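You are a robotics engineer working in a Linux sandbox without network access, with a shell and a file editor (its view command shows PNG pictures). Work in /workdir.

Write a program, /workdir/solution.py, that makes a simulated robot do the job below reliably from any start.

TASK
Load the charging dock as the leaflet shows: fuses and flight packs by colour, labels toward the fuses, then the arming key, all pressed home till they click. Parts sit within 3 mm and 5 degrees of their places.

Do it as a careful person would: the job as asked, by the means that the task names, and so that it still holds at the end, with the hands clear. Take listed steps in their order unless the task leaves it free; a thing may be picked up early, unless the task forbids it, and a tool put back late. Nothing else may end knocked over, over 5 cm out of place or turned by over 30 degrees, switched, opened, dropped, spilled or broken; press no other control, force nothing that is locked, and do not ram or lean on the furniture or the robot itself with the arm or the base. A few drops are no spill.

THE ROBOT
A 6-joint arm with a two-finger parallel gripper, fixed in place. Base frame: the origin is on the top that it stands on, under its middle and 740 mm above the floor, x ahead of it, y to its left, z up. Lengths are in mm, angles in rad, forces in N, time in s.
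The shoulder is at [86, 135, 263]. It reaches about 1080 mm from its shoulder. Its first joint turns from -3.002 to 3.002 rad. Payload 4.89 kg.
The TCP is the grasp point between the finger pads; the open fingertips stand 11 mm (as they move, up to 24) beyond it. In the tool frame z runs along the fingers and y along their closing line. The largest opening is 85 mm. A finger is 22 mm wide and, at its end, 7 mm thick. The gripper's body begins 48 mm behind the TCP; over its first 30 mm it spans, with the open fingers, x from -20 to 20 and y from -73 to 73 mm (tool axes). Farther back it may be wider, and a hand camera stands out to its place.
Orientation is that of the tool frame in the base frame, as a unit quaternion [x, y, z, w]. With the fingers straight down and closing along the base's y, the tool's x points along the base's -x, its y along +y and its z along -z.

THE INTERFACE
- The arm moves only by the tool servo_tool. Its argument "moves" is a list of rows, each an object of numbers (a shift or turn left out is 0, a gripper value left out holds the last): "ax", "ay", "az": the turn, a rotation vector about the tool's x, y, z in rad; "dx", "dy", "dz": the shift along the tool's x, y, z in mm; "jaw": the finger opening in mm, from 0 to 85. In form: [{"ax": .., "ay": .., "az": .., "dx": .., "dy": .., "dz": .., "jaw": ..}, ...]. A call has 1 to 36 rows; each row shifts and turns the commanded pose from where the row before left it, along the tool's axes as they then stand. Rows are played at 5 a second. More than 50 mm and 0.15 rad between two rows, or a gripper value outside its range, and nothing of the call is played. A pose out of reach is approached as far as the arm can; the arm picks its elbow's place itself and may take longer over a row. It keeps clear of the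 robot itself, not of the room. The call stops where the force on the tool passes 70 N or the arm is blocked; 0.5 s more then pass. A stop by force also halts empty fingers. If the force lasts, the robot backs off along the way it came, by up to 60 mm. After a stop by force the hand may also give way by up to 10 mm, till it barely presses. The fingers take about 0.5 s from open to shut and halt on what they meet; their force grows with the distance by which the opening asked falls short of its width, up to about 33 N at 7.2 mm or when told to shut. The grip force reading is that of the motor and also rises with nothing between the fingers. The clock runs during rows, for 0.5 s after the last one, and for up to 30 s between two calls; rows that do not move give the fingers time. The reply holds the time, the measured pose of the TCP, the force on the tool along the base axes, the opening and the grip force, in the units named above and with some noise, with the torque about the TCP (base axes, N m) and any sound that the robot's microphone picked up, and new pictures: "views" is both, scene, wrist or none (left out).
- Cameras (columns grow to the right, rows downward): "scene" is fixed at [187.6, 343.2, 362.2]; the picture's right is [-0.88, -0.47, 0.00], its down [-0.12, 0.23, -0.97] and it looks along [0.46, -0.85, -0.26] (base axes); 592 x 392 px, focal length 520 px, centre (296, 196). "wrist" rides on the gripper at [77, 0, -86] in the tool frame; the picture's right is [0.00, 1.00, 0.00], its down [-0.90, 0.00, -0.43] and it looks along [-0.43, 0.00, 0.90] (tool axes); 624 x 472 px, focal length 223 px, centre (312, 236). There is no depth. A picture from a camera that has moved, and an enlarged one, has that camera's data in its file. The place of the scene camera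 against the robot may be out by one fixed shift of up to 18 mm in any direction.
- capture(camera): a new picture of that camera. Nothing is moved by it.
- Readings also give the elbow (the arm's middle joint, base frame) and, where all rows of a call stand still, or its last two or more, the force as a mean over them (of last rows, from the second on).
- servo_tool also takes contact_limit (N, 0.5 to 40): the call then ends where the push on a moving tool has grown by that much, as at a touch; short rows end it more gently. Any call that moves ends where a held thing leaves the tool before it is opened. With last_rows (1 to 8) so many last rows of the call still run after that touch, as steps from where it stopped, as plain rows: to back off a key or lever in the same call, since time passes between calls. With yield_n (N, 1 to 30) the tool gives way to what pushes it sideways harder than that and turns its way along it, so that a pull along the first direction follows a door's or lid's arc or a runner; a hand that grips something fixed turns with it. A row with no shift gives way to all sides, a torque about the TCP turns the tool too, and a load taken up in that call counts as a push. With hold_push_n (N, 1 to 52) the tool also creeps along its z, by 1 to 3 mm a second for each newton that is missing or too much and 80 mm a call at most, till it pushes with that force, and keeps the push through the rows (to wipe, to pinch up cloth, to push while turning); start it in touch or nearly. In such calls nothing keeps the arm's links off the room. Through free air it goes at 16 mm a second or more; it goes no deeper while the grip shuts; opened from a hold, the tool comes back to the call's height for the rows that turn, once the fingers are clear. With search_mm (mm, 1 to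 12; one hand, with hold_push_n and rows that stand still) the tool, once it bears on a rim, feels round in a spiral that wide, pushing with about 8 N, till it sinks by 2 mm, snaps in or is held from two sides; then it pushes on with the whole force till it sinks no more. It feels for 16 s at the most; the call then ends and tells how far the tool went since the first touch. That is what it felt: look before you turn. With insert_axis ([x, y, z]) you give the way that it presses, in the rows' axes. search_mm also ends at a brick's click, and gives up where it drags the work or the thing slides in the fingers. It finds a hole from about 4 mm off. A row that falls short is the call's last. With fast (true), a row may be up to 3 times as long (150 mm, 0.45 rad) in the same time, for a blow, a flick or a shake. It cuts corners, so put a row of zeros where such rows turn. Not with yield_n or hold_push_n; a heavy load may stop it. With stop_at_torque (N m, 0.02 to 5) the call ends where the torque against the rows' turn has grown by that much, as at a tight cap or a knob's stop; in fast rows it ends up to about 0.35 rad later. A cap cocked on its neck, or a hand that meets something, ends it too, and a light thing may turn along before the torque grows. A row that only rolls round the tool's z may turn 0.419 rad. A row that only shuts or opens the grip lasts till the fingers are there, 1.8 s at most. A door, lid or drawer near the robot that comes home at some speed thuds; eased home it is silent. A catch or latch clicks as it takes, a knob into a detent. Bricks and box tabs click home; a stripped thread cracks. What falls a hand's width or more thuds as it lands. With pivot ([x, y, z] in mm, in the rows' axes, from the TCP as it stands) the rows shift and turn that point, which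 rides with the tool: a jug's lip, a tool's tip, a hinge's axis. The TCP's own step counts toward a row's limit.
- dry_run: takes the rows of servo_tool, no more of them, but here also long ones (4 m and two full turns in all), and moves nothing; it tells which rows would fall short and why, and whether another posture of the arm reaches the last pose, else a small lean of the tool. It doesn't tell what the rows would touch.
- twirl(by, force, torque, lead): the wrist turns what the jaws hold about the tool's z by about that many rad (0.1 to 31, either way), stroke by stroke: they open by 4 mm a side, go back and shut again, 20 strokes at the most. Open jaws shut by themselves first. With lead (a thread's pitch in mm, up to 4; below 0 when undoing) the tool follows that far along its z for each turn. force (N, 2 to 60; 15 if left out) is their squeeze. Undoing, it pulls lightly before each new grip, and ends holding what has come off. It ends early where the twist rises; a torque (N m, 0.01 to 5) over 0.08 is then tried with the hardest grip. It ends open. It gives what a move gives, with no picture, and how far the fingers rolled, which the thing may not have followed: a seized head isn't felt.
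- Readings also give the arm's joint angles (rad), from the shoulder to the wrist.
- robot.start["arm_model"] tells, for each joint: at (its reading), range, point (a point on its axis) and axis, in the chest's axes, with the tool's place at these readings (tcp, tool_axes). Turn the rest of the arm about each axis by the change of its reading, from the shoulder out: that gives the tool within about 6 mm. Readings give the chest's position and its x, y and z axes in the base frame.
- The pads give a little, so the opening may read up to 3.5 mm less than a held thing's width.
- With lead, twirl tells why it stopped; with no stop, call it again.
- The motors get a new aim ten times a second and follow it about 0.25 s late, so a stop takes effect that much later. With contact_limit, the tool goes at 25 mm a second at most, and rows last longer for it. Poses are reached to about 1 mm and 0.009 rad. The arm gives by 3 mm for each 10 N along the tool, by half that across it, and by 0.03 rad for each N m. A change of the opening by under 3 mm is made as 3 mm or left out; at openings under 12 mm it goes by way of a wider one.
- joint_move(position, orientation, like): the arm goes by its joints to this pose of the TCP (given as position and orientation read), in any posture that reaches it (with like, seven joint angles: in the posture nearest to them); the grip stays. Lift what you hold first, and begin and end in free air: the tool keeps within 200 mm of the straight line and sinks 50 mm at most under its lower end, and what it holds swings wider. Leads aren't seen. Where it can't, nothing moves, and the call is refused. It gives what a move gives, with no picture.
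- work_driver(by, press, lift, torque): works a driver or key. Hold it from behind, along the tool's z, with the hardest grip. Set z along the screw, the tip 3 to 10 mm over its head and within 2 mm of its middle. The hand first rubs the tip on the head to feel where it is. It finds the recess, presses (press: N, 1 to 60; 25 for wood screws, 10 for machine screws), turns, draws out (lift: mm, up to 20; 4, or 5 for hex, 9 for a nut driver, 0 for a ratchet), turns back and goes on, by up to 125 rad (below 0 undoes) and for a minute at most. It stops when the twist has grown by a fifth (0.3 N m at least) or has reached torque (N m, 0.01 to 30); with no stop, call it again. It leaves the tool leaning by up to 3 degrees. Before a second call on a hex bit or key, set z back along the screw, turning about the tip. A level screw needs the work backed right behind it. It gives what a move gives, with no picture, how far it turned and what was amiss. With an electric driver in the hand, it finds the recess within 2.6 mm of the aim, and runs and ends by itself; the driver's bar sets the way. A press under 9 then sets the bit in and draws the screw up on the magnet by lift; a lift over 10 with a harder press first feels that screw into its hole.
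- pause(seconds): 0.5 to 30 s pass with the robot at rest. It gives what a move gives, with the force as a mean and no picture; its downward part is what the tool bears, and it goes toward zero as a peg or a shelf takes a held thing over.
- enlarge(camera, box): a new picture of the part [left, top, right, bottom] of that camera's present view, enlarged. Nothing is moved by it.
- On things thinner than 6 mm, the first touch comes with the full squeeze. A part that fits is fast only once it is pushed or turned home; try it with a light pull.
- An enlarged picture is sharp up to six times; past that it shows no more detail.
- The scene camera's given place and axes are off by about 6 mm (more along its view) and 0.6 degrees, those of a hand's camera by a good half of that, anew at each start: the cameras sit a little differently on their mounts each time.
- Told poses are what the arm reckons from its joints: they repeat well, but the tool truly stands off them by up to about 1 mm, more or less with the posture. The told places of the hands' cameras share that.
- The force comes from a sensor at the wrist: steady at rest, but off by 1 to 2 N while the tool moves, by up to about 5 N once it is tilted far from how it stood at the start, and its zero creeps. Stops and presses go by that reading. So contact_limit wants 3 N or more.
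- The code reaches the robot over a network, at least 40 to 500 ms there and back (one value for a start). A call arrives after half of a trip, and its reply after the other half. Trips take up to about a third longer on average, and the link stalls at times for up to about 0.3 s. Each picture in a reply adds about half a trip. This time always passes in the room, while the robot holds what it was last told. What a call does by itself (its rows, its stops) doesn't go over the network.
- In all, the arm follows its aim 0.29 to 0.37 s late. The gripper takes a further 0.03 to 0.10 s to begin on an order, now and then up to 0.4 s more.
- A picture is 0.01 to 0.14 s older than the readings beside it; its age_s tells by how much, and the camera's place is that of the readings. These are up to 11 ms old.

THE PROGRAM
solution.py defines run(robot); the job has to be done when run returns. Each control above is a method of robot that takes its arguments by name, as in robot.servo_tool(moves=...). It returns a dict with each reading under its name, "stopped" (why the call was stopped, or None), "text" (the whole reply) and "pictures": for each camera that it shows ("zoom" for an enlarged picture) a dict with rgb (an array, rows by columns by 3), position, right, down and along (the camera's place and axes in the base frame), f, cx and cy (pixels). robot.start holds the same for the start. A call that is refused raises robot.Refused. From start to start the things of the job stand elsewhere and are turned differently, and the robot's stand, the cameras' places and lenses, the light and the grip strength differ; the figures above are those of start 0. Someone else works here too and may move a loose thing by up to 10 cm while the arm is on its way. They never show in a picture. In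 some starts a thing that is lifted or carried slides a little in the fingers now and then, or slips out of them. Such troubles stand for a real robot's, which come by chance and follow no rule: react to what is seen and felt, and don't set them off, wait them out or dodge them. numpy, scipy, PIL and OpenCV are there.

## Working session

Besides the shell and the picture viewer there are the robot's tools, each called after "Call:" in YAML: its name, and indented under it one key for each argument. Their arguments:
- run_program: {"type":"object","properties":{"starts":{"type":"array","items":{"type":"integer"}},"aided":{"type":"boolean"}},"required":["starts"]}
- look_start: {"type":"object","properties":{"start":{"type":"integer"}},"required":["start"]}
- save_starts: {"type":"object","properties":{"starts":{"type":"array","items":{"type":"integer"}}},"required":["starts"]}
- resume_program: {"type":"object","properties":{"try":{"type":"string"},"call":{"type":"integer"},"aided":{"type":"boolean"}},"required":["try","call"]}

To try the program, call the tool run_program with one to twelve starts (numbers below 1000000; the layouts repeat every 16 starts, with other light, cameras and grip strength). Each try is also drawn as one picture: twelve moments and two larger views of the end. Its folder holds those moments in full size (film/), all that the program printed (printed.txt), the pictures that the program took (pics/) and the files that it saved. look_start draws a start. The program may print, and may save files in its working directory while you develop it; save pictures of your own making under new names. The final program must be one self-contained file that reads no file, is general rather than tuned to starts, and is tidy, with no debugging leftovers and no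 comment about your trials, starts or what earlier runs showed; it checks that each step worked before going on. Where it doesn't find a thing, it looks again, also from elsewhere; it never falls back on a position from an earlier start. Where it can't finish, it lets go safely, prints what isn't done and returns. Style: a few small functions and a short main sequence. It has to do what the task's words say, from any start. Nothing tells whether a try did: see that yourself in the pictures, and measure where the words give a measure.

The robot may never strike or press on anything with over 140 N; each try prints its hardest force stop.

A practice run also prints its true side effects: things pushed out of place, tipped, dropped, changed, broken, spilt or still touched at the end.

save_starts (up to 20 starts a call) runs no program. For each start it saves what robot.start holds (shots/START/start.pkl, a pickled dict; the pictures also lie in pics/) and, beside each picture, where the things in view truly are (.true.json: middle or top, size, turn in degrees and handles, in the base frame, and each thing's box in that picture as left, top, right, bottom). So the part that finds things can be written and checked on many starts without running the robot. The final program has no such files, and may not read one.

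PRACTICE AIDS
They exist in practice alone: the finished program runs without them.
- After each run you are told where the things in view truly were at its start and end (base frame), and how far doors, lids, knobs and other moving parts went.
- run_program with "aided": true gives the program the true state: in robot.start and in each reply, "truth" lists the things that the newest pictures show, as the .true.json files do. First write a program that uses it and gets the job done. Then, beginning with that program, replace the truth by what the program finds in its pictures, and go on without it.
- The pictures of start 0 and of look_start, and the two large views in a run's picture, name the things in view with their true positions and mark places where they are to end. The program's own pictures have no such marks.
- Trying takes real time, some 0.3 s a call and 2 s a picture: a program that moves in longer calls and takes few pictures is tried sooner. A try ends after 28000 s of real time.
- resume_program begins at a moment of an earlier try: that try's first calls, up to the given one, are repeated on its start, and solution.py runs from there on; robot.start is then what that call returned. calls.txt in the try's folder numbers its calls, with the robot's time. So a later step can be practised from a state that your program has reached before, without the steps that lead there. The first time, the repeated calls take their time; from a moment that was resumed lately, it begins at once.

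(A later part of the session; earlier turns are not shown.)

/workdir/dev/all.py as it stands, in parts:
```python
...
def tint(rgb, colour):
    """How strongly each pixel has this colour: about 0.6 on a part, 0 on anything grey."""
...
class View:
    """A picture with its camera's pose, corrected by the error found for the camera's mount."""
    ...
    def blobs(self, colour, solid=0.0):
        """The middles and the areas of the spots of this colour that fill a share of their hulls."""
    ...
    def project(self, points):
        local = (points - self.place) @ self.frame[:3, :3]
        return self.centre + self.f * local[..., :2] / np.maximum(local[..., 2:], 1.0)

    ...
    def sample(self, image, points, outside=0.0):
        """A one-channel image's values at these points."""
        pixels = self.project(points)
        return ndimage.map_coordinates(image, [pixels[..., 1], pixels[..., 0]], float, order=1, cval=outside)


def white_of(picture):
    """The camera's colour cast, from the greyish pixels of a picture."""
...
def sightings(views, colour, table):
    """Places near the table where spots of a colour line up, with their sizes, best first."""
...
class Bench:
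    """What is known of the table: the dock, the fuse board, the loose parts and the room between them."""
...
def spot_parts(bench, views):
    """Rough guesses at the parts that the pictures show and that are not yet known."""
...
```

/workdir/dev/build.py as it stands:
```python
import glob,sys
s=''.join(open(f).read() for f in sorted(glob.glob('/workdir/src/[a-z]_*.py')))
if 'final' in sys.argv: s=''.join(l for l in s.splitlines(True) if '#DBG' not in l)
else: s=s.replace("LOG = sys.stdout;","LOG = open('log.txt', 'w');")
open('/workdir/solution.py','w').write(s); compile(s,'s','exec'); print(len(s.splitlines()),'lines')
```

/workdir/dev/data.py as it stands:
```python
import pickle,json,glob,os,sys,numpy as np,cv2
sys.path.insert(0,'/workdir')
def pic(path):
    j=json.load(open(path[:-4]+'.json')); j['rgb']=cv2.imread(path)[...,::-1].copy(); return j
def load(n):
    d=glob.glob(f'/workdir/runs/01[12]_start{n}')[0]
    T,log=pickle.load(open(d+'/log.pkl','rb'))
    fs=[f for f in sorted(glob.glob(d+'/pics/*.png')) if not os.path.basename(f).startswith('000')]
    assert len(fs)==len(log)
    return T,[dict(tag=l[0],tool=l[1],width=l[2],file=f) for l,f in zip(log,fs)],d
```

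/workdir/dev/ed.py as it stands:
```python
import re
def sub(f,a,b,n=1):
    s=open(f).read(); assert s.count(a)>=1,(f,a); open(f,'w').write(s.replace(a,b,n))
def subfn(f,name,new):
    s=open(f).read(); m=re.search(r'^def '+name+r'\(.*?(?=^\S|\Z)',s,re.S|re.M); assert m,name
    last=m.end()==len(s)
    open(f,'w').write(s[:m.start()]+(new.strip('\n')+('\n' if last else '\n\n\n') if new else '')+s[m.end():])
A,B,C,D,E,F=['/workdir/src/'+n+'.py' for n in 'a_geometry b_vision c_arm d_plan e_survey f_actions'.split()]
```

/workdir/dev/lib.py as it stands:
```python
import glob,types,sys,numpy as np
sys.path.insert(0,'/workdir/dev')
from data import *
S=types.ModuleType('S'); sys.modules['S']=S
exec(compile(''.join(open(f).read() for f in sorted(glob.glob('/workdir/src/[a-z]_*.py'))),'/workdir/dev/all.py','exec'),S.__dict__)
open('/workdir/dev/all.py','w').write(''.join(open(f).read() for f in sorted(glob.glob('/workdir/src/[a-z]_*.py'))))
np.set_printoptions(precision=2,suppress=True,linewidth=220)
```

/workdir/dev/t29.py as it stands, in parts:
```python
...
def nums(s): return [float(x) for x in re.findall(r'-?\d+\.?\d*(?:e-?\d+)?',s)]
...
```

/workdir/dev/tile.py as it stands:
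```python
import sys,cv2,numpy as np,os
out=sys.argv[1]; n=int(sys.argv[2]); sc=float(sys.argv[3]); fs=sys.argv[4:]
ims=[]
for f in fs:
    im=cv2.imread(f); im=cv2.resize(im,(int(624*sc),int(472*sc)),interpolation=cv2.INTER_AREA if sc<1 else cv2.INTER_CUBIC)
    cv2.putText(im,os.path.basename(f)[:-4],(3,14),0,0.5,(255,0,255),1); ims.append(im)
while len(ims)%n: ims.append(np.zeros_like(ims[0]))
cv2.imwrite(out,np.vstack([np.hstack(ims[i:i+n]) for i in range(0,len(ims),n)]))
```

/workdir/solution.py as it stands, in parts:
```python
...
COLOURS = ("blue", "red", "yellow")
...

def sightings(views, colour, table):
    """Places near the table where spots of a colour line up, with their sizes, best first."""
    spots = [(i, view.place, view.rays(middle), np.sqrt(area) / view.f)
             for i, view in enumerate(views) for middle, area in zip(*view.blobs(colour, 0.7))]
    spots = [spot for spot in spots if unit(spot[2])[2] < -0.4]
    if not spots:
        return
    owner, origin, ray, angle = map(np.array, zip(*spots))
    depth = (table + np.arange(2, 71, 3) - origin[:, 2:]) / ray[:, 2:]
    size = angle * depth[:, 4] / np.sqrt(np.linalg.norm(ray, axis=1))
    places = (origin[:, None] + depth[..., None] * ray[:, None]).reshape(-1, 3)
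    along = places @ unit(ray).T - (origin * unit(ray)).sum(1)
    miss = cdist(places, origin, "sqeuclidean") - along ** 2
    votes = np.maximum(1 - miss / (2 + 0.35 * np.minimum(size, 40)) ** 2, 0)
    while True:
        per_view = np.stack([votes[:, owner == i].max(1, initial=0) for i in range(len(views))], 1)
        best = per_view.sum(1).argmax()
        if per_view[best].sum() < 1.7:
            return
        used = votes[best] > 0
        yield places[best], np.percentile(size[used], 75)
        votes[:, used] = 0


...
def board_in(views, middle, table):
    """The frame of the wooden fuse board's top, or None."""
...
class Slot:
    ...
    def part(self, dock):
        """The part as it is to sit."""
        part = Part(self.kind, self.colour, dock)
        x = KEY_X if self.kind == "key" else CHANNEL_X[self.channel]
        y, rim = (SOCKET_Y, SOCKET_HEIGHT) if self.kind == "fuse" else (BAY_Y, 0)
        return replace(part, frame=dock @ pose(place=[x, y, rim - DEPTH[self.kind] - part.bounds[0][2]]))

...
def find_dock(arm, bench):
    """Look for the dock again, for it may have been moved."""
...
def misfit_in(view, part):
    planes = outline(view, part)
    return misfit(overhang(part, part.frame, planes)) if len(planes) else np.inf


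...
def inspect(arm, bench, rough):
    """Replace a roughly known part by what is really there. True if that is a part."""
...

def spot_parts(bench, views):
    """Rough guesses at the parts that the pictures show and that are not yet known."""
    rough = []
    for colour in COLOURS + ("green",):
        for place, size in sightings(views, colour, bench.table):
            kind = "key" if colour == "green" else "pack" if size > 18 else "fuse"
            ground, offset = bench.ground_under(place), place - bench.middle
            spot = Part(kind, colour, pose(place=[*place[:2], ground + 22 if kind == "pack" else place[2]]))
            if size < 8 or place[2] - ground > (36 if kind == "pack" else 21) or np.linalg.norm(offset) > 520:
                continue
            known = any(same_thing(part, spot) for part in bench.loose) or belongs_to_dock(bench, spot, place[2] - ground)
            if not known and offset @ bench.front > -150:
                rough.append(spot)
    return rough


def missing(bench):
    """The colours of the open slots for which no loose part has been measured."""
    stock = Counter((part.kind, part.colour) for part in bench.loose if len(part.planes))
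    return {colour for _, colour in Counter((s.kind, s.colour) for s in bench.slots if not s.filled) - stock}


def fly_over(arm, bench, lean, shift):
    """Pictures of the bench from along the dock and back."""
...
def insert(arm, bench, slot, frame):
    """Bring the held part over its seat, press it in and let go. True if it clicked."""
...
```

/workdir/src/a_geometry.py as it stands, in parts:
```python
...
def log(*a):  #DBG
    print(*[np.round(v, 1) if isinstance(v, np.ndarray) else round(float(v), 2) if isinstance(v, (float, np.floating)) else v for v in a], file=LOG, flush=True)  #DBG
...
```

```bash
cd /workdir/dev && cat > t33.py <<'EOF'
from lib import *
fs=sorted(glob.glob('/workdir/runs/018_start66/pics/0[0-9][0-9]_wrist.png'))[7:17]
V=[S.View(pic(f),S.white_of(pic(f)),np.array([1.2,-1.2,-.6,-.1,0,.1])) for f in fs]
for f,v in zip(fs,V):
    out=''
    for p in ([936,-230,25],[704,35,25]):
        px=v.project(np.array([p],float))[0]; m,a=v.blobs('blue',0.7); m0,a0=v.blobs('blue')
        d=np.linalg.norm(m0-px,axis=1); i=d.argmin(); out+=f' px {np.round(px)} near {d[i]:.1f} area {a0[i]} solid {any(np.linalg.norm(m-m0[i],axis=1)<.1)} tint {v.sample(v.tint("blue"),np.array([p],float))} |'
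    print(f[-13:],out)
for p,s in S.sightings(V,'blue',0): print(p,s)
print(' '.join(fs[3:7]))
EOF
python3 t33.py > /tmp/o.txt; head -n -1 /tmp/o.txt; python3 tile.py /tmp/t.png 2 1 $(tail -1 /tmp/o.txt)
```

```text
017_wrist.png  px [ 1414. -1482.] near 1841.2 area 209.0 solid True tint [0.] | px [ 218. -555.] near 804.2 area 27.0 solid True tint [0.] |
020_wrist.png  px [ 802. -433.] near 668.4 area 1118.0 solid True tint [0.] | px [ 196. -123.] near 275.2 area 229.0 solid True tint [0.] |
022_wrist.png  px [607. -80.] near 173.2 area 288.0 solid True tint [0.] | px [185.  84.] near 24.4 area 108.0 solid True tint [-0.04] |
025_wrist.png  px [497. 111.] near 4.4 area 1348.0 solid False tint [0.11] | px [182. 209.] near 4.6 area 609.0 solid True tint [0.4] |
027_wrist.png  px [432. 227.] near 3.0 area 787.0 solid False tint [0.19] | px [179. 293.] near 2.6 area 657.0 solid True tint [0.47] |
030_wrist.png  px [450. 172.] near 7.3 area 673.0 solid False tint [0.11] | px [175. 303.] near 8.9 area 1001.0 solid True tint [0.42] |
032_wrist.png  px [480.  26.] near 2.0 area 1964.0 solid True tint [0.58] | px [183. 200.] near 20.4 area 64.0 solid True tint [-0.05] |
035_wrist.png  px [ 484. -177.] near 202.6 area 1057.0 solid True tint [0.] | px [176.  87.] near 7.9 area 908.0 solid True tint [0.45] |
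037_wrist.png  px [ 419. -489.] near 499.6 area 805.0 solid True tint [0.] | px [130. -34.] near 37.1 area 38.0 solid True tint [0.] |
040_wrist.png  px [308. 366.] near 0.2 area 312.0 solid True tint [0.59] | px [418. 276.] near 2.0 area 453.0 solid True tint [0.56] |
[ 591.11 -106.03    2.  ] 15.931324242626758
[ 642.85 -215.56   35.  ] 31.756610152691586
[ 785.5  -195.99   35.  ] 31.678059318638937
[671.09  79.3    2.  ] 15.518003433401667
[ 592.36 -372.41   56.  ] 13.155002223996913
[ 861.74 -331.1    32.  ] 13.044704159634435
[ 543.13 -378.39   56.  ] 13.268858459695915
[ 801.74 -340.83   38.  ] 6.354408332415138
[ 643.92 -373.78   62.  ] 10.337279955018472
[703.59  36.91  20.  ] 34.892292603644044
[ 853.52 -350.57   62.  ] 12.809236380305386
[ 863.3 -345.2   50. ] 7.0284491266414495
[ 799.23 -349.92   56.  ] 10.37147448295208
[ 592.17 -368.21   50.  ] 4.366149499014669
[ 541.91 -372.87   50.  ] 4.647537001330099
[ 689.48 -373.18   68.  ] 11.602151208842649
[ 638.56 -381.41   68.  ] 5.407329640893024
[705.39  20.48   8.  ] 9.013383654421874
[ 681.9  -390.11   68.  ] 6.35196559565132
```

View /tmp/t.png

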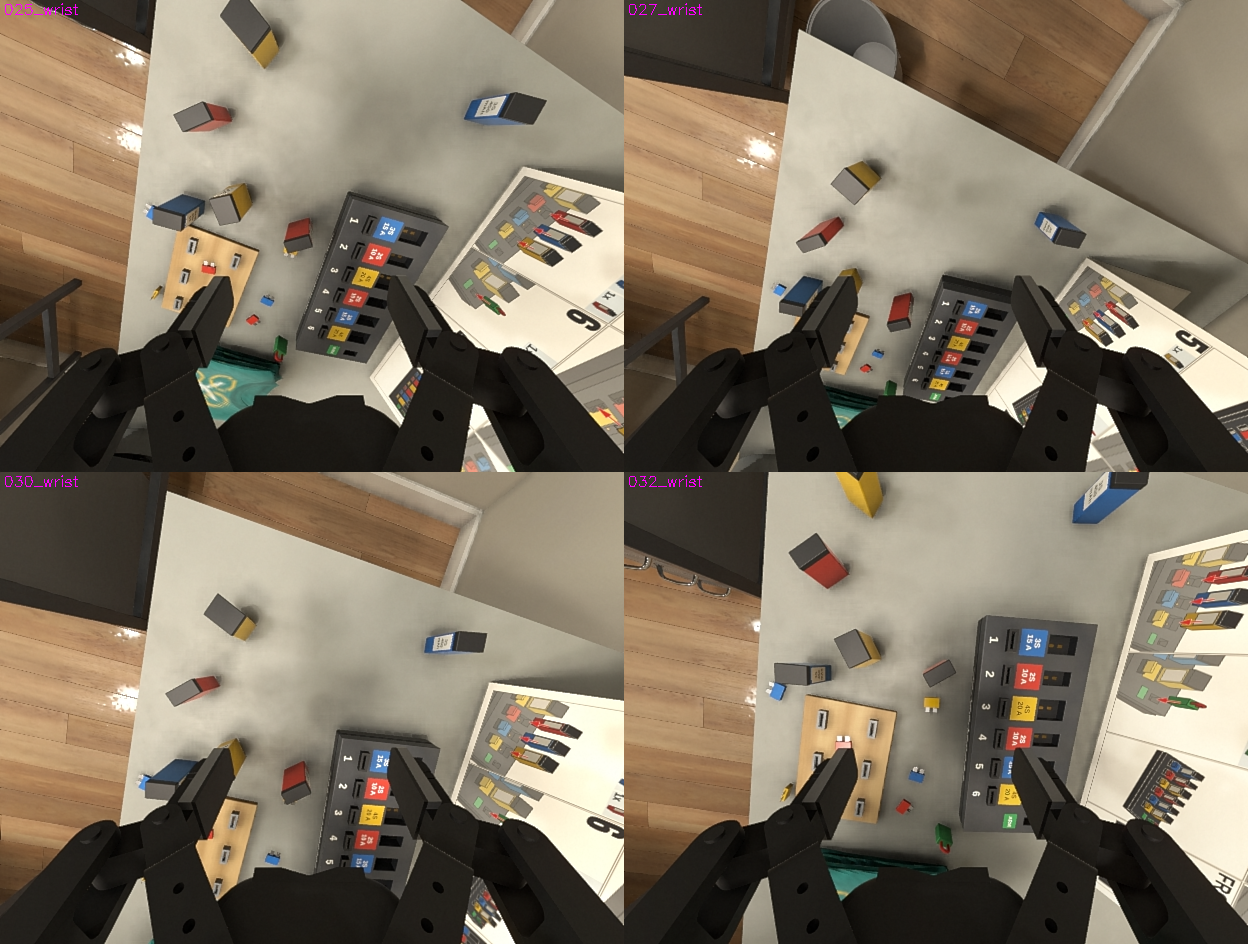

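```bash
cd /workdir/dev && cat > t34.py <<'EOF'
from lib import *
from t29 import nums
import inspect as I
W=pickle.load(open('/workdir/dev/worlds.pkl','rb'))
orig=S.View.blobs; res={}
for run in sorted(glob.glob('/workdir/runs/01[78]_*')):
    n=int(run.split('start')[1]); dock,cols,board,parts=W[16+n%16]
    L=[l for l in open(run+'/log.txt') if l.startswith('calibrated')]
    if not L: continue
    mount=np.array(nums(L[-1])[3:9])
    fs=sorted(glob.glob(run+'/pics/*.png'),key=lambda f:int(os.path.basename(f).split('_')[0])); z=[i for i,f in enumerate(fs) if 'zoom' in f][0]
    wh=np.median([S.white_of(pic(f)) for f in fs[:z] if 'wrist' in f],0)
    fs=fs[z-11:z-1] if '018_' in run else fs[z-10:z]
    V=[S.View(pic(f),wh,mount) for f in fs]
    out=run[-7:]
    for th in (0.7,0.55,0.4,0.3):
        S.View.blobs=lambda self,c,solid=0.0: orig(self,c,th if solid else 0)
        B=S.Bench(dock,cols,board); R=S.spot_parts(B,V)
        miss=[p[:2] for p in parts if not any(r.colour==p[1] and np.linalg.norm((r.place-p[2][:3,3])[:2])<20 for r in R)]
        out+=f' | {th}: {len(R)} miss {len(miss)}'; res.setdefault(th,[]).append((len(R),len(miss)))
    print(out,flush=True)
for th in res: print(th,np.sum(res[th],0))
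EOF
python3 t34.py
```

```text
start48 | 0.7: 15 miss 0 | 0.55: 16 miss 0 | 0.4: 17 miss 0 | 0.3: 18 miss 0
start49 | 0.7: 15 miss 0 | 0.55: 19 miss 0 | 0.4: 19 miss 1 | 0.3: 19 miss 1
start53 | 0.7: 13 miss 0 | 0.55: 14 miss 0 | 0.4: 15 miss 0 | 0.3: 17 miss 0
start55 | 0.7: 14 miss 0 | 0.55: 18 miss 0 | 0.4: 22 miss 0 | 0.3: 22 miss 0
start56 | 0.7: 13 miss 0 | 0.55: 18 miss 0 | 0.4: 21 miss 0 | 0.3: 21 miss 0
start57 | 0.7: 14 miss 0 | 0.55: 14 miss 0 | 0.4: 15 miss 0 | 0.3: 15 miss 0
start58 | 0.7: 13 miss 0 | 0.55: 14 miss 0 | 0.4: 15 miss 0 | 0.3: 15 miss 0
start59 | 0.7: 13 miss 0 | 0.55: 13 miss 0 | 0.4: 15 miss 0 | 0.3: 15 miss 0
start60 | 0.7: 15 miss 0 | 0.55: 21 miss 0 | 0.4: 23 miss 0 | 0.3: 23 miss 0
start62 | 0.7: 13 miss 1 | 0.55: 17 miss 0 | 0.4: 19 miss 0 | 0.3: 19 miss 0
start63 | 0.7: 12 miss 2 | 0.55: 13 miss 1 | 0.4: 14 miss 1 | 0.3: 14 miss 1
start54 | 0.7: 14 miss 0 | 0.55: 16 miss 0 | 0.4: 20 miss 0 | 0.3: 20 miss 0
start57 | 0.7: 15 miss 0 | 0.55: 15 miss 0 | 0.4: 17 miss 0 | 0.3: 15 miss 0
start64 | 0.7: 14 miss 0 | 0.55: 16 miss 0 | 0.4: 16 miss 0 | 0.3: 16 miss 0
start65 | 0.7: 14 miss 0 | 0.55: 16 miss 0 | 0.4: 18 miss 0 | 0.3: 20 miss 0
start66 | 0.7: 13 miss 1 | 0.55: 18 miss 0 | 0.4: 22 miss 0 | 0.3: 22 miss 0
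start67 | 0.7: 13 miss 0 | 0.55: 14 miss 0 | 0.4: 16 miss 0 | 0.3: 17 miss 0
start68 | 0.7: 13 miss 0 | 0.55: 16 miss 0 | 0.4: 16 miss 0 | 0.3: 17 miss 0
start70 | 0.7: 14 miss 0 | 0.55: 18 miss 0 | 0.4: 20 miss 0 | 0.3: 23 miss 0
start71 | 0.7: 13 miss 0 | 0.55: 17 miss 0 | 0.4: 20 miss 0 | 0.3: 20 miss 0
start73 | 0.7: 13 miss 1 | 0.55: 14 miss 0 | 0.4: 17 miss 0 | 0.3: 17 miss 0
start77 | 0.7: 13 miss 0 | 0.55: 16 miss 0 | 0.4: 19 miss 0 | 0.3: 19 miss 0
start78 | 0.7: 16 miss 0 | 0.55: 19 miss 0 | 0.4: 20 miss 0 | 0.3: 20 miss 0
0.7 [315   5]
0.55 [372   1]
0.4 [416   2]
0.3 [424   2]
```

```bash
cd /workdir && cat > /tmp/e4.py <<'EOF'
import sys; sys.path.insert(0,'/workdir/dev')
from ed import *
sub(B,'def sightings(views, colour, table):','def sightings(views, colour, table, solid):')
sub(B,'view.blobs(colour, 0.7)','view.blobs(colour, solid)')
sub(E,'def spot_parts(bench, views):','def spot_parts(bench, views, solid):')
sub(E,'''    for colour in COLOURS + ("green",):
        for place, size in sightings(views, colour, bench.table):''','''    for colour in COLOURS + ("green",):
        for place, size in sightings(views, colour, bench.table, solid):''')
subfn(E,'survey','''
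def inspect_all(arm, bench, guesses):
    """Take a close look at the guesses, the near ones first, for as long as parts of their colours are missing."""
    def detour(part):
        return np.linalg.norm(part.place - arm.tool[:3, 3]) + np.linalg.norm(part.place - bench.board[:3, 3])

    bench.loose += guesses
    log("   with rough", len(bench.loose), missing(bench))  #DBG
    while wanted := [part for part in bench.loose if part in guesses and part.colour in missing(bench)]:
        with suppress(Trouble):
            inspect(arm, bench, min(wanted, key=detour))
    bench.loose = [part for part in bench.loose if part not in guesses]


def survey(arm, bench):
    """Find the dock, the board and the loose parts, and look again from other sides while some are missing."""
    for lean, shift in ((0, 0), (0.4, 40), (-0.3, -40)):
        views = fly_over(arm, bench, lean, shift)
        find_dock(arm, bench)
        board = board_in(views, bench.middle, bench.table)
        bench.board = bench.board if board is None else board
        bench.loose = [part for part in bench.loose if sum(misfit_in(view, part) < 0.9 for view in views) >= 2]
        log("survey", len(views), len(bench.loose), arm.reply["clock"])  #DBG
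        for solid in (0.7, 0.4):
            inspect_all(arm, bench, spot_parts(bench, views, solid))
            if not missing(bench):
                return
''')
EOF
python3 /tmp/e4.py && python3 dev/build.py && python3 -m pyflakes solution.py 2>/dev/null | head
```

```text
1524 lines
```

Call:
run_program:
  starts: [83,87,89,94,99,103,105,110,82,86]
  aided: true

```text
start 83: the program ran to its end; ended at 1178 s after 714 calls; force stops 0; side effects: none; picture: runs/019_start83/film.png
truly, at the start (base frame, mm): charging dock middle [1017.0, -187.0, -38.0], turned -99.0 degrees; blue fuse middle [855.0, -286.0, -49.0], turned -34.0 degrees; blue flight pack middle [950.0, 27.0, -31.0], turned -119.0 degrees; red fuse middle [743.0, -274.0, -57.0], turned 178.0 degrees; red flight pack middle [837.0, -171.0, -31.0], turned -11.0 degrees; yellow fuse middle [793.0, -348.0, -42.0], turned -172.0 degrees; yellow flight pack middle [728.0, -2.0, -31.0], turned 70.0 degrees; red fuse middle [842.0, -338.0, -49.0], turned -10.0 degrees; red flight pack middle [835.0, -100.0, -31.0], turned -106.0 degrees; blue fuse middle [724.0, -396.0, -57.0], turned -61.0 degrees; blue flight pack middle [733.0, -198.0, -31.0], turned 50.0 degrees; yellow fuse middle [900.0, -137.0, -57.0], turned 42.0 degrees; yellow flight pack middle [908.0, -19.0, -31.0], turned 92.0 degrees; arming key middle [967.0, -352.0, -39.0], turned -37.0 degrees; duster middle [239.0, 20.0, 4.0], its own corners [[164.0, -74.0, 1.0], [333.0, -63.0, 1.0], [320.0, 116.0, 1.0], [157.0, 103.0, 1.0]], 95% lying open
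truly, at the end (base frame, mm): charging dock middle [1017.0, -187.0, -38.0], turned -99.0 degrees; blue fuse middle [1002.0, -78.0, -14.0], turned 81.0 degrees; blue flight pack middle [1059.0, -88.0, -9.0], turned -99.0 degrees; red fuse middle [985.0, -186.0, -14.0], turned 81.0 degrees; red flight pack middle [1042.0, -194.0, -9.0], turned -99.0 degrees; yellow fuse middle [990.0, -150.0, -13.0], turned -99.0 degrees; yellow flight pack middle [1031.0, -265.0, -9.0], turned -99.0 degrees; red fuse middle [996.0, -114.0, -13.0], turned 81.0 degrees; red flight pack middle [1053.0, -123.0, -9.0], turned -99.0 degrees; blue fuse middle [979.0, -221.0, -14.0], turned 81.0 degrees; blue flight pack middle [1036.0, -229.0, -9.0], turned -99.0 degrees; yellow fuse middle [973.0, -257.0, -14.0], turned 82.0 degrees; yellow flight pack middle [1048.0, -159.0, -9.0], turned -99.0 degrees; arming key middle [1025.0, -302.0, -17.0], turned 81.0 degrees; dock leaflet middle [1258.0, -220.0, 73.0], turned -95.0 degrees; folded teal t-shirt middle [885.0, -517.0, -29.0], turned -89.0 degrees
The dock is loaded.

start 87: the program ran to its end; ended at 1665 s after 831 calls; force stops 0; side effects: none; picture: runs/019_start87/film.png
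truly, at the start (base frame, mm): charging dock middle [1009.0, -201.0, -38.0], turned -77.0 degrees; blue fuse middle [880.0, -264.0, -57.0], turned 10.0 degrees; blue flight pack middle [929.0, -18.0, -31.0], turned 51.0 degrees; red fuse middle [799.0, -219.0, -54.0], turned -177.0 degrees; red flight pack middle [818.0, -88.0, -31.0], turned -11.0 degrees; yellow fuse middle [795.0, -331.0, -49.0], turned -114.0 degrees; yellow flight pack middle [761.0, -6.0, -31.0], turned -69.0 degrees; red fuse middle [891.0, -356.0, -57.0], turned 111.0 degrees; red flight pack middle [815.0, -174.0, -31.0], turned 27.0 degrees; blue fuse middle [839.0, -331.0, -49.0], turned -153.0 degrees; blue flight pack middle [755.0, -162.0, -31.0], turned 127.0 degrees; yellow fuse middle [854.0, -219.0, -54.0], turned 175.0 degrees; yellow flight pack middle [878.0, -78.0, -31.0], turned 4.0 degrees; arming key middle [1003.0, -370.0, -39.0], turned 175.0 degrees
truly, at the end (base frame, mm): charging dock middle [1009.0, -201.0, -38.0], turned -77.0 degrees; blue fuse middle [954.0, -106.0, -14.0], turned 103.0 degrees; blue flight pack middle [1043.0, -233.0, -9.0], turned -77.0 degrees; red fuse middle [978.0, -211.0, -14.0], turned 103.0 degrees; red flight pack middle [1019.0, -128.0, -9.0], turned -77.0 degrees; yellow fuse middle [994.0, -281.0, -14.0], turned 103.0 degrees; yellow flight pack middle [1027.0, -163.0, -9.0], turned -77.0 degrees; red fuse middle [962.0, -141.0, -14.0], turned 103.0 degrees; red flight pack middle [1035.0, -198.0, -9.0], turned -77.0 degrees; blue fuse middle [986.0, -246.0, -14.0], turned -76.0 degrees; blue flight pack middle [1011.0, -93.0, -9.0], turned -77.0 degrees; yellow fuse middle [971.0, -176.0, -13.0], turned 104.0 degrees; yellow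 flight pack middle [1051.0, -269.0, -9.0], turned -77.0 degrees; arming key middle [1059.0, -305.0, -17.0], turned 103.0 degrees; folded teal t-shirt middle [885.0, -517.0, -29.0], turned -89.0 degrees; folded teal t-shirt middle [889.0, -524.0, -50.0], turned -91.0 degrees
Trying again for the blue fuse of channel 5: the fingers did not close on the blue fuse as they should (0.0 mm).
The dock is loaded.

start 89: the program ran to its end; ended at 1171 s after 697 calls; force stops 0; side effects: none; picture: runs/019_start89/film.png
truly, at the start (base frame, mm): charging dock middle [1000.0, -130.0, -38.0], turned 93.0 degrees; blue fuse middle [814.0, -261.0, -49.0], turned -50.0 degrees; blue flight pack middle [811.0, 5.0, -31.0], turned 84.0 degrees; red fuse middle [734.0, -188.0, -57.0], turned -102.0 degrees; red flight pack middle [837.0, -180.0, -31.0], turned -138.0 degrees; yellow fuse middle [798.0, -381.0, -49.0], turned 8.0 degrees; yellow flight pack middle [774.0, 56.0, -31.0], turned 92.0 degrees; red fuse middle [840.0, -360.0, -41.0], turned -90.0 degrees; red flight pack middle [747.0, -128.0, -31.0], turned 13.0 degrees; blue fuse middle [757.0, -295.0, -49.0], turned 175.0 degrees; blue flight pack middle [830.0, -51.0, -31.0], turned -68.0 degrees; yellow fuse middle [840.0, -250.0, -41.0], turned -90.0 degrees; yellow flight pack middle [860.0, -115.0, -31.0], turned 59.0 degrees; arming key middle [987.0, -298.0, -39.0], turned -28.0 degrees
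truly, at the end (base frame, mm): charging dock middle [1000.0, -129.0, -38.0], turned 93.0 degrees; blue fuse middle [1037.0, -233.0, -14.0], turned 93.0 degrees; blue flight pack middle [979.0, -236.0, -9.0], turned 93.0 degrees; red fuse middle [1032.0, -125.0, -13.0], turned 93.0 degrees; red flight pack middle [974.0, -128.0, -9.0], turned 93.0 degrees; yellow fuse middle [1029.0, -53.0, -14.0], turned 93.0 degrees; yellow flight pack middle [976.0, -164.0, -9.0], turned 93.0 degrees; red fuse middle [1035.0, -197.0, -14.0], turned -87.0 degrees; red flight pack middle [977.0, -200.0, -9.0], turned 92.0 degrees; blue fuse middle [1030.0, -89.0, -14.0], turned 93.0 degrees; blue flight pack middle [972.0, -92.0, -9.0], turned 93.0 degrees; yellow fuse middle [1034.0, -160.0, -14.0], turned -87.0 degrees; yellow flight pack middle [971.0, -56.0, -9.0], turned 93.0 degrees; arming key middle [969.0, -19.0, -17.0], turned -87.0 degrees; dock leaflet middle [1233.0, -184.0, 73.0], turned -97.0 degrees; folded teal t-shirt middle [885.0, -517.0, -29.0], turned -89.0 degrees
The dock is loaded.

start 94: the program ran to its end; ended at 3839 s after 1958 calls; force stops 0; side effects: none; picture: runs/019_start94/film.png
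truly, at the start (base frame, mm): charging dock middle [986.0, -175.0, -38.0], turned -88.0 degrees; blue fuse middle [813.0, -283.0, -49.0], turned 0.0 degrees; blue flight pack middle [886.0, -185.0, -31.0], turned 140.0 degrees; red fuse middle [748.0, -205.0, -57.0], turned -120.0 degrees; red flight pack middle [827.0, -164.0, -31.0], turned -49.0 degrees; yellow fuse middle [713.0, -438.0, -57.0], turned -63.0 degrees; yellow flight pack middle [886.0, 27.0, -31.0], turned 143.0 degrees; red fuse middle [796.0, -344.0, -49.0], turned -80.0 degrees; red flight pack middle [799.0, -33.0, -31.0], turned -48.0 degrees; blue fuse middle [780.0, -305.0, -41.0], turned -90.0 degrees; blue flight pack middle [844.0, -83.0, -31.0], turned -24.0 degrees; yellow fuse middle [881.0, -292.0, -57.0], turned -7.0 degrees; yellow flight pack middle [968.0, -3.0, -31.0], turned -19.0 degrees; arming key middle [925.0, -375.0, -39.0], turned 84.0 degrees
truly, at the end (base frame, mm): charging dock middle [986.0, -175.0, -38.0], turned -88.0 degrees; blue fuse middle [955.0, -214.0, -14.0], turned 92.0 degrees; blue flight pack middle [1014.0, -212.0, -8.0], turned -88.0 degrees; red fuse middle [951.0, -106.0, -13.0], turned 92.0 degrees; red flight pack middle [1013.0, -178.0, -8.0], turned -88.0 degrees; yellow fuse middle [953.0, -143.0, -13.0], turned 92.0 degrees; yellow flight pack middle [1025.0, -248.0, -10.0], turned -88.0 degrees; red fuse middle [954.0, -179.0, -13.0], turned 92.0 degrees; red flight pack middle [1009.0, -105.0, -9.0], turned -88.0 degrees; blue fuse middle [950.0, -71.0, -13.0], turned -90.0 degrees; blue flight pack middle [1008.0, -69.0, -9.0], turned -88.0 degrees; yellow fuse middle [957.0, -250.0, -14.0], turned 92.0 degrees; yellow flight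 pack middle [1011.0, -141.0, -9.0], turned -88.0 degrees; arming key middle [925.0, -375.0, -39.0], turned 84.0 degrees; folded teal t-shirt middle [885.0, -517.0, -29.0], turned -89.0 degrees; dock leaflet middle [1241.0, -192.0, 73.0], turned -88.0 degrees
Trying again for the yellow pack of channel 6: it did not click.
Trying again for the yellow pack of channel 6: no yellow pack can be taken.
Trying again for the yellow pack of channel 6: no yellow pack can be taken.
Trying again for the yellow pack of channel 6: no yellow pack can be taken.
Trying again for the yellow pack of channel 6: no yellow pack can be taken.
Trying again for the yellow pack of channel 6: no yellow pack can be taken.
Trying again for the yellow pack of channel 6: no yellow pack can be taken.
Trying again for the yellow pack of channel 6: no yellow pack can be taken.
Stopped, as no yellow pack can be taken. Not home: the yellow pack of channel 6, the arming key.

start 99: the program ran to its end; ended at 1505 s after 745 calls; force stops 0; side effects: none; picture: runs/019_start99/film.png
truly, at the start (base frame, mm): charging dock middle [1017.0, -187.0, -38.0], turned -99.0 degrees; blue fuse middle [855.0, -286.0, -49.0], turned -34.0 degrees; blue flight pack middle [950.0, 27.0, -31.0], turned -119.0 degrees; red fuse middle [743.0, -274.0, -57.0], turned 178.0 degrees; red flight pack middle [837.0, -171.0, -31.0], turned -11.0 degrees; yellow fuse middle [793.0, -348.0, -42.0], turned -172.0 degrees; yellow flight pack middle [728.0, -2.0, -31.0], turned 70.0 degrees; red fuse middle [842.0, -338.0, -49.0], turned -10.0 degrees; red flight pack middle [835.0, -100.0, -31.0], turned -106.0 degrees; blue fuse middle [724.0, -396.0, -57.0], turned -61.0 degrees; blue flight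 pack middle [733.0, -198.0, -31.0], turned 50.0 degrees; yellow fuse middle [900.0, -137.0, -57.0], turned 42.0 degrees; yellow flight pack middle [908.0, -19.0, -31.0], turned 92.0 degrees; arming key middle [967.0, -352.0, -39.0], turned -37.0 degrees; spare clockwise propeller middle [274.0, 248.0, 7.0], turned -2.0 degrees; spare clockwise propeller middle [270.0, 292.0, 7.0], turned 4.0 degrees
truly, at the end (base frame, mm): charging dock middle [1017.0, -187.0, -38.0], turned -99.0 degrees; blue fuse middle [1002.0, -78.0, -13.0], turned 81.0 degrees; blue flight pack middle [1059.0, -87.0, -9.0], turned -99.0 degrees; red fuse middle [985.0, -186.0, -14.0], turned 81.0 degrees; red flight pack middle [1042.0, -194.0, -9.0], turned -99.0 degrees; yellow fuse middle [990.0, -150.0, -13.0], turned -99.0 degrees; yellow flight pack middle [1031.0, -265.0, -9.0], turned -99.0 degrees; red fuse middle [996.0, -114.0, -14.0], turned 81.0 degrees; red flight pack middle [1053.0, -123.0, -9.0], turned -99.0 degrees; blue fuse middle [979.0, -220.0, -14.0], turned 81.0 degrees; blue flight pack middle [1037.0, -229.0, -9.0], turned -99.0 degrees; yellow fuse middle [974.0, -256.0, -13.0], turned 81.0 degrees; yellow flight pack middle [1048.0, -158.0, -9.0], turned -99.0 degrees; arming key middle [1025.0, -302.0, -17.0], turned 81.0 degrees; dock leaflet middle [1258.0, -220.0, 73.0], turned -95.0 degrees; folded teal t-shirt middle [885.0, -517.0, -29.0], turned -89.0 degrees
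The dock is loaded.

start 103: the program ran to its end; ended at 1450 s after 814 calls; force stops 0; side effects: none; picture: runs/019_start103/film.png
truly, at the start (base frame, mm): charging dock middle [1009.0, -201.0, -38.0], turned -77.0 degrees; blue fuse middle [880.0, -264.0, -57.0], turned 10.0 degrees; blue flight pack middle [929.0, -18.0, -31.0], turned 51.0 degrees; red fuse middle [799.0, -219.0, -54.0], turned -177.0 degrees; red flight pack middle [818.0, -88.0, -31.0], turned -11.0 degrees; yellow fuse middle [795.0, -331.0, -49.0], turned -114.0 degrees; yellow flight pack middle [761.0, -6.0, -31.0], turned -69.0 degrees; red fuse middle [891.0, -356.0, -57.0], turned 111.0 degrees; red flight pack middle [815.0, -174.0, -31.0], turned 27.0 degrees; blue fuse middle [839.0, -331.0, -49.0], turned -153.0 degrees; blue flight pack middle [755.0, -162.0, -31.0], turned 127.0 degrees; yellow fuse middle [854.0, -219.0, -54.0], turned 175.0 degrees; yellow flight pack middle [878.0, -78.0, -31.0], turned 4.0 degrees; arming key middle [1003.0, -370.0, -39.0], turned 175.0 degrees; duster middle [239.0, 20.0, 4.0], its own corners [[164.0, -74.0, 1.0], [333.0, -63.0, 1.0], [320.0, 116.0, 1.0], [157.0, 103.0, 1.0]], 95% lying open
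truly, at the end (base frame, mm): charging dock middle [1009.0, -201.0, -38.0], turned -77.0 degrees; blue fuse middle [987.0, -246.0, -14.0], turned 103.0 degrees; blue flight pack middle [1043.0, -233.0, -9.0], turned -77.0 degrees; red fuse middle [979.0, -211.0, -14.0], turned 103.0 degrees; red flight pack middle [1019.0, -128.0, -9.0], turned -77.0 degrees; yellow fuse middle [995.0, -281.0, -14.0], turned 103.0 degrees; yellow flight pack middle [1027.0, -163.0, -9.0], turned -77.0 degrees; red fuse middle [962.0, -141.0, -14.0], turned 103.0 degrees; red flight pack middle [1035.0, -198.0, -9.0], turned -77.0 degrees; blue fuse middle [954.0, -106.0, -14.0], turned -77.0 degrees; blue flight pack middle [1011.0, -93.0, -9.0], turned -77.0 degrees; yellow fuse middle [970.0, -176.0, -14.0], turned 103.0 degrees; yellow flight pack middle [1051.0, -268.0, -9.0], turned -77.0 degrees; arming key middle [1060.0, -305.0, -17.0], turned 103.0 degrees; folded teal t-shirt middle [885.0, -517.0, -29.0], turned -89.0 degrees; folded teal t-shirt middle [889.0, -524.0, -50.0], turned -91.0 degrees
Trying again for the blue fuse of channel 5: the fingers did not close on the blue fuse as they should (0.0 mm).
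The dock is loaded.

start 105: the program ran to its end; ended at 1451 s after 817 calls; force stops 0; side effects: none; picture: runs/019_start105/film.png
truly, at the start (base frame, mm): charging dock middle [1000.0, -130.0, -38.0], turned 93.0 degrees; blue fuse middle [814.0, -261.0, -49.0], turned -50.0 degrees; blue flight pack middle [811.0, 5.0, -31.0], turned 84.0 degrees; red fuse middle [734.0, -188.0, -57.0], turned -102.0 degrees; red flight pack middle [837.0, -180.0, -31.0], turned -138.0 degrees; yellow fuse middle [798.0, -381.0, -49.0], turned 8.0 degrees; yellow flight pack middle [774.0, 56.0, -31.0], turned 92.0 degrees; red fuse middle [840.0, -360.0, -41.0], turned -90.0 degrees; red flight pack middle [747.0, -128.0, -31.0], turned 13.0 degrees; blue fuse middle [757.0, -295.0, -49.0], turned 175.0 degrees; blue flight pack middle [830.0, -51.0, -31.0], turned -68.0 degrees; yellow fuse middle [840.0, -250.0, -41.0], turned -90.0 degrees; yellow flight pack middle [860.0, -115.0, -31.0], turned 59.0 degrees; arming key middle [987.0, -298.0, -39.0], turned -28.0 degrees
truly, at the end (base frame, mm): charging dock middle [1000.0, -130.0, -38.0], turned 93.0 degrees; blue fuse middle [1037.0, -232.0, -13.0], turned 93.0 degrees; blue flight pack middle [979.0, -236.0, -9.0], turned 93.0 degrees; red fuse middle [1032.0, -125.0, -13.0], turned 93.0 degrees; red flight pack middle [974.0, -128.0, -9.0], turned 93.0 degrees; yellow fuse middle [1029.0, -54.0, -14.0], turned 93.0 degrees; yellow flight pack middle [976.0, -164.0, -9.0], turned 92.0 degrees; red fuse middle [1035.0, -196.0, -14.0], turned -87.0 degrees; red flight pack middle [977.0, -200.0, -9.0], turned 92.0 degrees; blue fuse middle [1030.0, -90.0, -14.0], turned -87.0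 degrees; blue flight pack middle [972.0, -92.0, -9.0], turned 92.0 degrees; yellow fuse middle [1034.0, -161.0, -14.0], turned -87.0 degrees; yellow flight pack middle [971.0, -56.0, -9.0], turned 92.0 degrees; arming key middle [969.0, -19.0, -17.0], turned -88.0 degrees; dock leaflet middle [1233.0, -184.0, 73.0], turned -97.0 degrees; folded teal t-shirt middle [885.0, -517.0, -29.0], turned -89.0 degrees
Trying again for the blue fuse of channel 5: the part slipped from the fingers.
Trying again for the blue fuse of channel 5: the fingers did not close on the blue fuse as they should (6.5 mm).
Trying again for the blue pack of channel 1: the part slipped from the fingers.
The dock is loaded.

start 110: the program ran to its end; ended at 1192 s after 702 calls; force stops 0; side effects: none; picture: runs/019_start110/film.png
truly, at the start (base frame, mm): charging dock middle [986.0, -175.0, -38.0], turned -88.0 degrees; blue fuse middle [813.0, -283.0, -49.0], turned 0.0 degrees; blue flight pack middle [886.0, -185.0, -31.0], turned 140.0 degrees; red fuse middle [748.0, -205.0, -57.0], turned -120.0 degrees; red flight pack middle [827.0, -164.0, -31.0], turned -49.0 degrees; yellow fuse middle [713.0, -438.0, -57.0], turned -63.0 degrees; yellow flight pack middle [886.0, 27.0, -31.0], turned 143.0 degrees; red fuse middle [796.0, -344.0, -49.0], turned -80.0 degrees; red flight pack middle [799.0, -33.0, -31.0], turned -48.0 degrees; blue fuse middle [780.0, -305.0, -41.0], turned -90.0 degrees; blue flight pack middle [844.0, -83.0, -31.0], turned -24.0 degrees; yellow fuse middle [881.0, -292.0, -57.0], turned -7.0 degrees; yellow flight pack middle [968.0, -3.0, -31.0], turned -19.0 degrees; arming key middle [925.0, -375.0, -39.0], turned 84.0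 degrees; duster middle [239.0, 20.0, 4.0], its own corners [[164.0, -74.0, 1.0], [333.0, -63.0, 1.0], [320.0, 116.0, 1.0], [157.0, 103.0, 1.0]], 95% lying open; spare clockwise propeller middle [266.0, 204.0, 7.0], turned -8.0 degrees
truly, at the end (base frame, mm): charging dock middle [986.0, -175.0, -38.0], turned -88.0 degrees; blue fuse middle [956.0, -215.0, -13.0], turned 91.0 degrees; blue flight pack middle [1013.0, -212.0, -9.0], turned -88.0 degrees; red fuse middle [952.0, -107.0, -13.0], turned 92.0 degrees; red flight pack middle [1012.0, -177.0, -9.0], turned -88.0 degrees; yellow fuse middle [953.0, -142.0, -14.0], turned 92.0 degrees; yellow flight pack middle [1011.0, -141.0, -9.0], turned -88.0 degrees; red fuse middle [954.0, -178.0, -14.0], turned 92.0 degrees; red flight pack middle [1010.0, -105.0, -9.0], turned -88.0 degrees; blue fuse middle [950.0, -70.0, -14.0], turned -88.0 degrees; blue flight pack middle [1008.0, -69.0, -9.0], turned -88.0 degrees; yellow fuse middle [957.0, -251.0, -13.0], turned 91.0 degrees; yellow flight pack middle [1015.0, -249.0, -9.0], turned -88.0 degrees; arming key middle [1016.0, -286.0, -17.0], turned 92.0 degrees; folded teal t-shirt middle [885.0, -517.0, -29.0], turned -89.0 degrees; dock leaflet middle [1241.0, -192.0, 73.0], turned -88.0 degrees
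The dock is loaded.

start 82: the program ran to its end; ended at 1308 s after 717 calls; force stops 0; side effects: none; picture: runs/019_start82/film.png
truly, at the start (base frame, mm): charging dock middle [682.0, -217.0, 22.0], turned -172.0 degrees; blue fuse middle [595.0, -106.0, 3.0], turned -98.0 degrees; blue flight pack middle [936.0, -230.0, 29.0], turned -168.0 degrees; red fuse middle [624.0, -8.0, 11.0], turned -81.0 degrees; red flight pack middle [734.0, -103.0, 29.0], turned 41.0 degrees; yellow fuse middle [542.0, 56.0, 10.0], turned 167.0 degrees; yellow flight pack middle [893.0, 7.0, 29.0], turned 157.0 degrees; red fuse middle [543.0, -99.0, 3.0], turned 154.0 degrees; red flight pack middle [812.0, 30.0, 29.0], turned -136.0 degrees; blue fuse middle [672.0, 81.0, 3.0], turned -16.0 degrees; blue flight pack middle [704.0, 35.0, 29.0], turned 6.0 degrees; yellow fuse middle [692.0, -105.0, 3.0], turned 98.0 degrees; yellow flight pack middle [739.0, -18.0, 29.0], turned 126.0 degrees; arming key middle [518.0, -158.0, 21.0], turned -18.0 degrees; folded teal t-shirt middle [383.0, -85.0, 31.0], turned -179.0 degrees; folded teal t-shirt middle [376.0, -89.0, 10.0], turned 179.0 degrees
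truly, at the end (base frame, mm): charging dock middle [682.0, -217.0, 22.0], turned -172.0 degrees; blue fuse middle [782.0, -171.0, 47.0], turned 9.0 degrees; blue flight pack middle [790.0, -228.0, 51.0], turned -172.0 degrees; red fuse middle [674.0, -186.0, 46.0], turned 8.0 degrees; red flight pack middle [683.0, -243.0, 51.0], turned -172.0 degrees; yellow fuse middle [603.0, -196.0, 47.0], turned -171.0 degrees; yellow flight pack middle [718.0, -238.0, 51.0], turned -172.0 degrees; red fuse middle [746.0, -176.0, 47.0], turned 8.0 degrees; red flight pack middle [754.0, -233.0, 51.0], turned -172.0 degrees; blue fuse middle [639.0, -191.0, 47.0], turned 9.0 degrees; blue flight pack middle [647.0, -249.0, 52.0], turned -172.0 degrees; yellow fuse middle [710.0, -181.0, 47.0], turned 8.0 degrees; yellow flight pack middle [611.0, -254.0, 51.0], turned -172.0 degrees; arming key middle [575.0, -259.0, 43.0], turned 8.0 degrees; folded teal t-shirt middle [383.0, -85.0, 31.0], turned -179.0 degrees; dock leaflet middle [712.0, -428.0, 133.0], turned -175.0 degrees
Trying again for the red fuse of channel 4: the part slipped from the fingers.
The dock is loaded.

start 86: the program ran to its end; ended at 1282 s after 706 calls; force stops 0; side effects: none; picture: runs/019_start86/film.png
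truly, at the start (base frame, mm): charging dock middle [780.0, -175.0, 22.0], turned -2.0 degrees; blue fuse middle [617.0, 10.0, 11.0], turned 9.0 degrees; blue flight pack middle [934.0, -1.0, 29.0], turned -157.0 degrees; red fuse middle [744.0, 62.0, 3.0], turned -94.0 degrees; red flight pack middle [721.0, 1.0, 29.0], turned -15.0 degrees; yellow fuse middle [527.0, 70.0, 3.0], turned 123.0 degrees; yellow flight pack middle [878.0, 3.0, 29.0], turned 76.0 degrees; red fuse middle [583.0, -125.0, 3.0], turned 75.0 degrees; red flight pack middle [887.0, 87.0, 29.0], turned 136.0 degrees; blue fuse middle [676.0, 78.0, 3.0], turned -151.0 degrees; blue flight pack middle [809.0, 19.0, 29.0], turned -134.0 degrees; yellow fuse middle [628.0, -32.0, 11.0], turned 57.0 degrees; yellow flight pack middle [768.0, -74.0, 29.0], turned -124.0 degrees; arming key middle [498.0, -261.0, 21.0], turned -132.0 degrees; folded teal t-shirt middle [383.0, -85.0, 31.0], turned -179.0 degrees; folded teal t-shirt middle [376.0, -89.0, 10.0], turned 179.0 degrees
truly, at the end (base frame, mm): charging dock middle [780.0, -175.0, 22.0], turned -2.0 degrees; blue fuse middle [674.0, -204.0, 46.0], turned -2.0 degrees; blue flight pack middle [820.0, -150.0, 51.0], turned -2.0 degrees; red fuse middle [782.0, -207.0, 47.0], turned -2.0 degrees; red flight pack middle [712.0, -147.0, 52.0], turned -2.0 degrees; yellow fuse middle [745.0, -206.0, 46.0], turned -2.0 degrees; yellow flight pack middle [856.0, -152.0, 51.0], turned -2.0 degrees; red fuse middle [710.0, -205.0, 46.0], turned -2.0 degrees; red flight pack middle [784.0, -149.0, 51.0], turned -2.0 degrees; blue fuse middle [817.0, -208.0, 46.0], turned -2.0 degrees; blue flight pack middle [676.0, -146.0, 51.0], turned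 -1.0 degrees; yellow fuse middle [853.0, -210.0, 46.0], turned -2.0 degrees; yellow flight pack middle [748.0, -148.0, 51.0], turned -2.0 degrees; arming key middle [893.0, -153.0, 43.0], turned 178.0 degrees; dock leaflet middle [697.0, -417.0, 133.0], turned 171.0 degrees; folded teal t-shirt middle [383.0, -85.0, 31.0], turned -179.0 degrees
Trying again for the blue fuse of channel 5: the fingers did not close on the blue fuse as they should (0.0 mm).
The dock is loaded.
```

```bash
cd /workdir/runs; n=$(grep -n "TROUBLE" 019_start94/log.txt | head -1 | cut -d: -f1) && sed -n "$((n-52)),$((n+1))p" 019_start94/log.txt | cut -c1-150; for s in 87 103 86 105; do echo "== $s"; grep -v "press \[\|ease \[\|probe" 019_start$s/log.txt | grep -B5 -A0 "TROUBLE the fingers did" | cut -c1-175;  grep -A12 "TROUBLE the fingers did" 019_start$s/log.txt | grep "part blue fuse" | cut -c1-150; done
```

```text
      press [0.1 0.6 6. ] [3.  2.9 5.5]
      press [0.2 0.5 5.7] [1.1 3.1 7.1]
      press [0.1 0.3 5.7] [2.5 1.7 8.7]
      press [0.3 0.2 5.2] [ 0.5  1.6 10.2]
      press [-0.1  0.6  4.4] [ 1.7 -0.1 12.5]
      press [-0.1  0.3  3.9] [ 1.4  2.5 14.3]
      heard snap servo_tool call 610
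      press [-0.   0.1  0.3] [ 1.2  5.1 11.1]
      ease [-0.   0.5  0.2] [1.4 1.2 5.1]
      ease [-0.   0.6  0.2] [0.2 2.6 3.7]
   seated True [-0.   0.6  0.2] 1194.6
call 614 the yellow pack of channel 6 <- pack [885.   27.1 -35.1] home 7.19 23.0 [20. 20.]
   line up 48 0.32 [ 0.2 -0.1 -0.4] 1.01
   down [ 0.1 -0.1 -0.2] False [ 0.7 -0.2  0.4]
   off centre -0.17
   took 23.1 21.4 1223.1
   dock 101 93 0.12 [-0.  -0.2 -0.2] 0.03 view [ 74.  -73.8 158.5]
   in hand 2.0 truth [12.8  0.6  4.1] 19.73 -0.11
   probe 0 0
      press [-0.1  0.2 22.5] [-0.9 -1.  -4.2]
      press [-0.  -0.2 22.6] [ 0.7 -0.5  1.2]
      press [ 0.  -0.7 22.4] [0.3 1.3 1.8]
      press [-0.  -0.2 22.3] [ 0.7 -0.9  6.1]
      press [-0.  -0.4 22.2] [-0.2  0.3  8.3]
      press [-0.  -0.2 22.1] [-0.5  0.5  9.6]
      press [-0.2  0.9 21.6] [ 0.5  3.3 11.9]
      press [-0.2  1.5 21.2] [ 0.7  3.3 12.5]
      press [-0.2  1.4 21.1] [-0.   5.2 15. ]
      press [ 0.1  2.5 20.6] [ 0.1  6.6 16.8]
      press [ 0.1  2.7 20.2] [ 0.8  7.9 18. ]
      press [-0.4  3.4 19.3] [ 0.8  9.1 18.3]
      press [-0.1  3.3 18.6] [-0.1 10.6 19.4]
      press [ 0.1  4.2 17.4] [-0.  10.3 19.6]
      press [-0.1  4.  16.5] [ 0.7 12.1 21.2]
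      press [-0.1  4.  16. ] [ 0.3 12.  22.2]
      press [-0.2  5.4 10.9] [ 0.8 14.5 18.4]
      press [-0.1  5.2 10.3] [ 0.5 13.7 19.1]
      press [-0.1  5.9  7.5] [ 0.9 15.4 17.5]
      press [-0.3  5.4  5.9] [ 1.8 15.7 17.4]
      press [-0.2  5.8  4.6] [ 1.1 14.5 17.7]
      press [-0.2  5.9  1.7] [-0.7 17.  15.4]
      press [-0.2  6.   1. ] [-0.8 15.8 17. ]
      press [-0.2  6.  -1.1] [ 1.  15.5 15.7]
      press [-0.2  5.7 -5. ] [ 1.4 18.6 13.3]
      ease [-0.2  6.  -5.2] [ 0.7 13.2  7.2]
      ease [-0.1  6.2 -5.2] [-0.2  9.9  2.7]
   seated False [-0.1  6.2 -5.2] 1281.1
   on top
      press [ 1.5 -0.4 -3.2] [-0.2  0.1  1. ]
      press [ 0.4  0.3 -5.2] [-0.  -0.3  0.5]
   on top
      press [ 1.6  0.6 -5.8] [ 0.1  0.4 -0.2]
TROUBLE it did not click call 675
   dock 108 104 0.13 [ 0.2 -0.3 -0.3] 0.01 view [  0.2 -51.3 289.5]
== 87
   fit blue fuse [ 901.6 -197.6  -55.9] fuse [ 902.3 -197.7    2.2] 0.11
   part blue fuse [ 902.3 -197.7    2.2] moved [ 0.8 -0.1 -2.5] [ 0. -1. -0.] yaw 164.59
call 372 the blue fuse of channel 5 <- fuse [ 902.3 -197.7  -58.4] home 6.23 18.9 [55. 35.]
   line up 48 0.11 [-0.   0.2  0.1] 0.35
   down [ 0.1 -0.3 -0.2] True [-0.7 -1.2  2.1]
TROUBLE the fingers did not close on the blue fuse as they should (0.0 mm) call 381
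   part blue fuse [ 870.8 -131.3    2.2] moved [ 0.1 -1.1  0.2] [-0.  1. -0.] yaw -15.84
== 103
      heard snap servo_tool call 345
   seated True [ 0.2  0.1 -0.4] 632.9
call 349 the blue fuse of channel 5 <- fuse [ 880.5 -267.2  -58.6] [ 916.3 -295.6  -58.6] 10.6 19.3 [10. 10.]
   line up 48 0.12 [-0.1  0.1  0.1] 0.26
   down [ 0.  -1.  -0.1] False [0.7 0.6 1.7]
TROUBLE the fingers did not close on the blue fuse as they should (0.0 mm) call 359
   part blue fuse [ 924.1 -340.6    2.4] moved [-0.1  0.1 -2.6] [ 0. -1.  0.] yaw -172.06
== 86
      heard snap servo_tool call 287
   seated True [-0.3  0.2  0.3] 521.8
call 290 the blue fuse of channel 5 <- fuse [675.2  80.5   2.5] [ 594.2 -123.9    2.4] 8.62 18.9 [0. 0.]
   line up 48 0.16 [-0.3 -0.4 -0.4] 2.96
   down [0.2 0.1 0.2] True [-0.2 -0.3  1.2]
TROUBLE the fingers did not close on the blue fuse as they should (0.0 mm) call 304
   part blue fuse [612.   71.8   1.9] moved [-0.5 -1.  -0.1] [0. 1. 0.] yaw -153.03
== 105
   fit yellow pack [768.8  56.2 -39.3] pack [773.8  56.7  26. ] 0.29
   part yellow pack [773.8  56.7  26. ] moved [5.  0.4 4. ] [0. 0. 1.] yaw 92.43
call 325 the blue fuse of channel 5 <- fuse [ 792.6 -286.5  -50.6] [ 904.  -265.5  -58.8] 10.32 19.3 [5. 5.]
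   line up 48 0.1 [ 0.  -0.2 -0.2] 0.77
   down [ 0.2 -0.1  0.4] True [-0.2  0.3  0.8]
TROUBLE the fingers did not close on the blue fuse as they should (6.5 mm) call 334
   part blue fuse [ 830.9 -327.8   10.4] moved [-0.1  0.  -0.6] [ 0. -1. -0.] yaw -133.41
```

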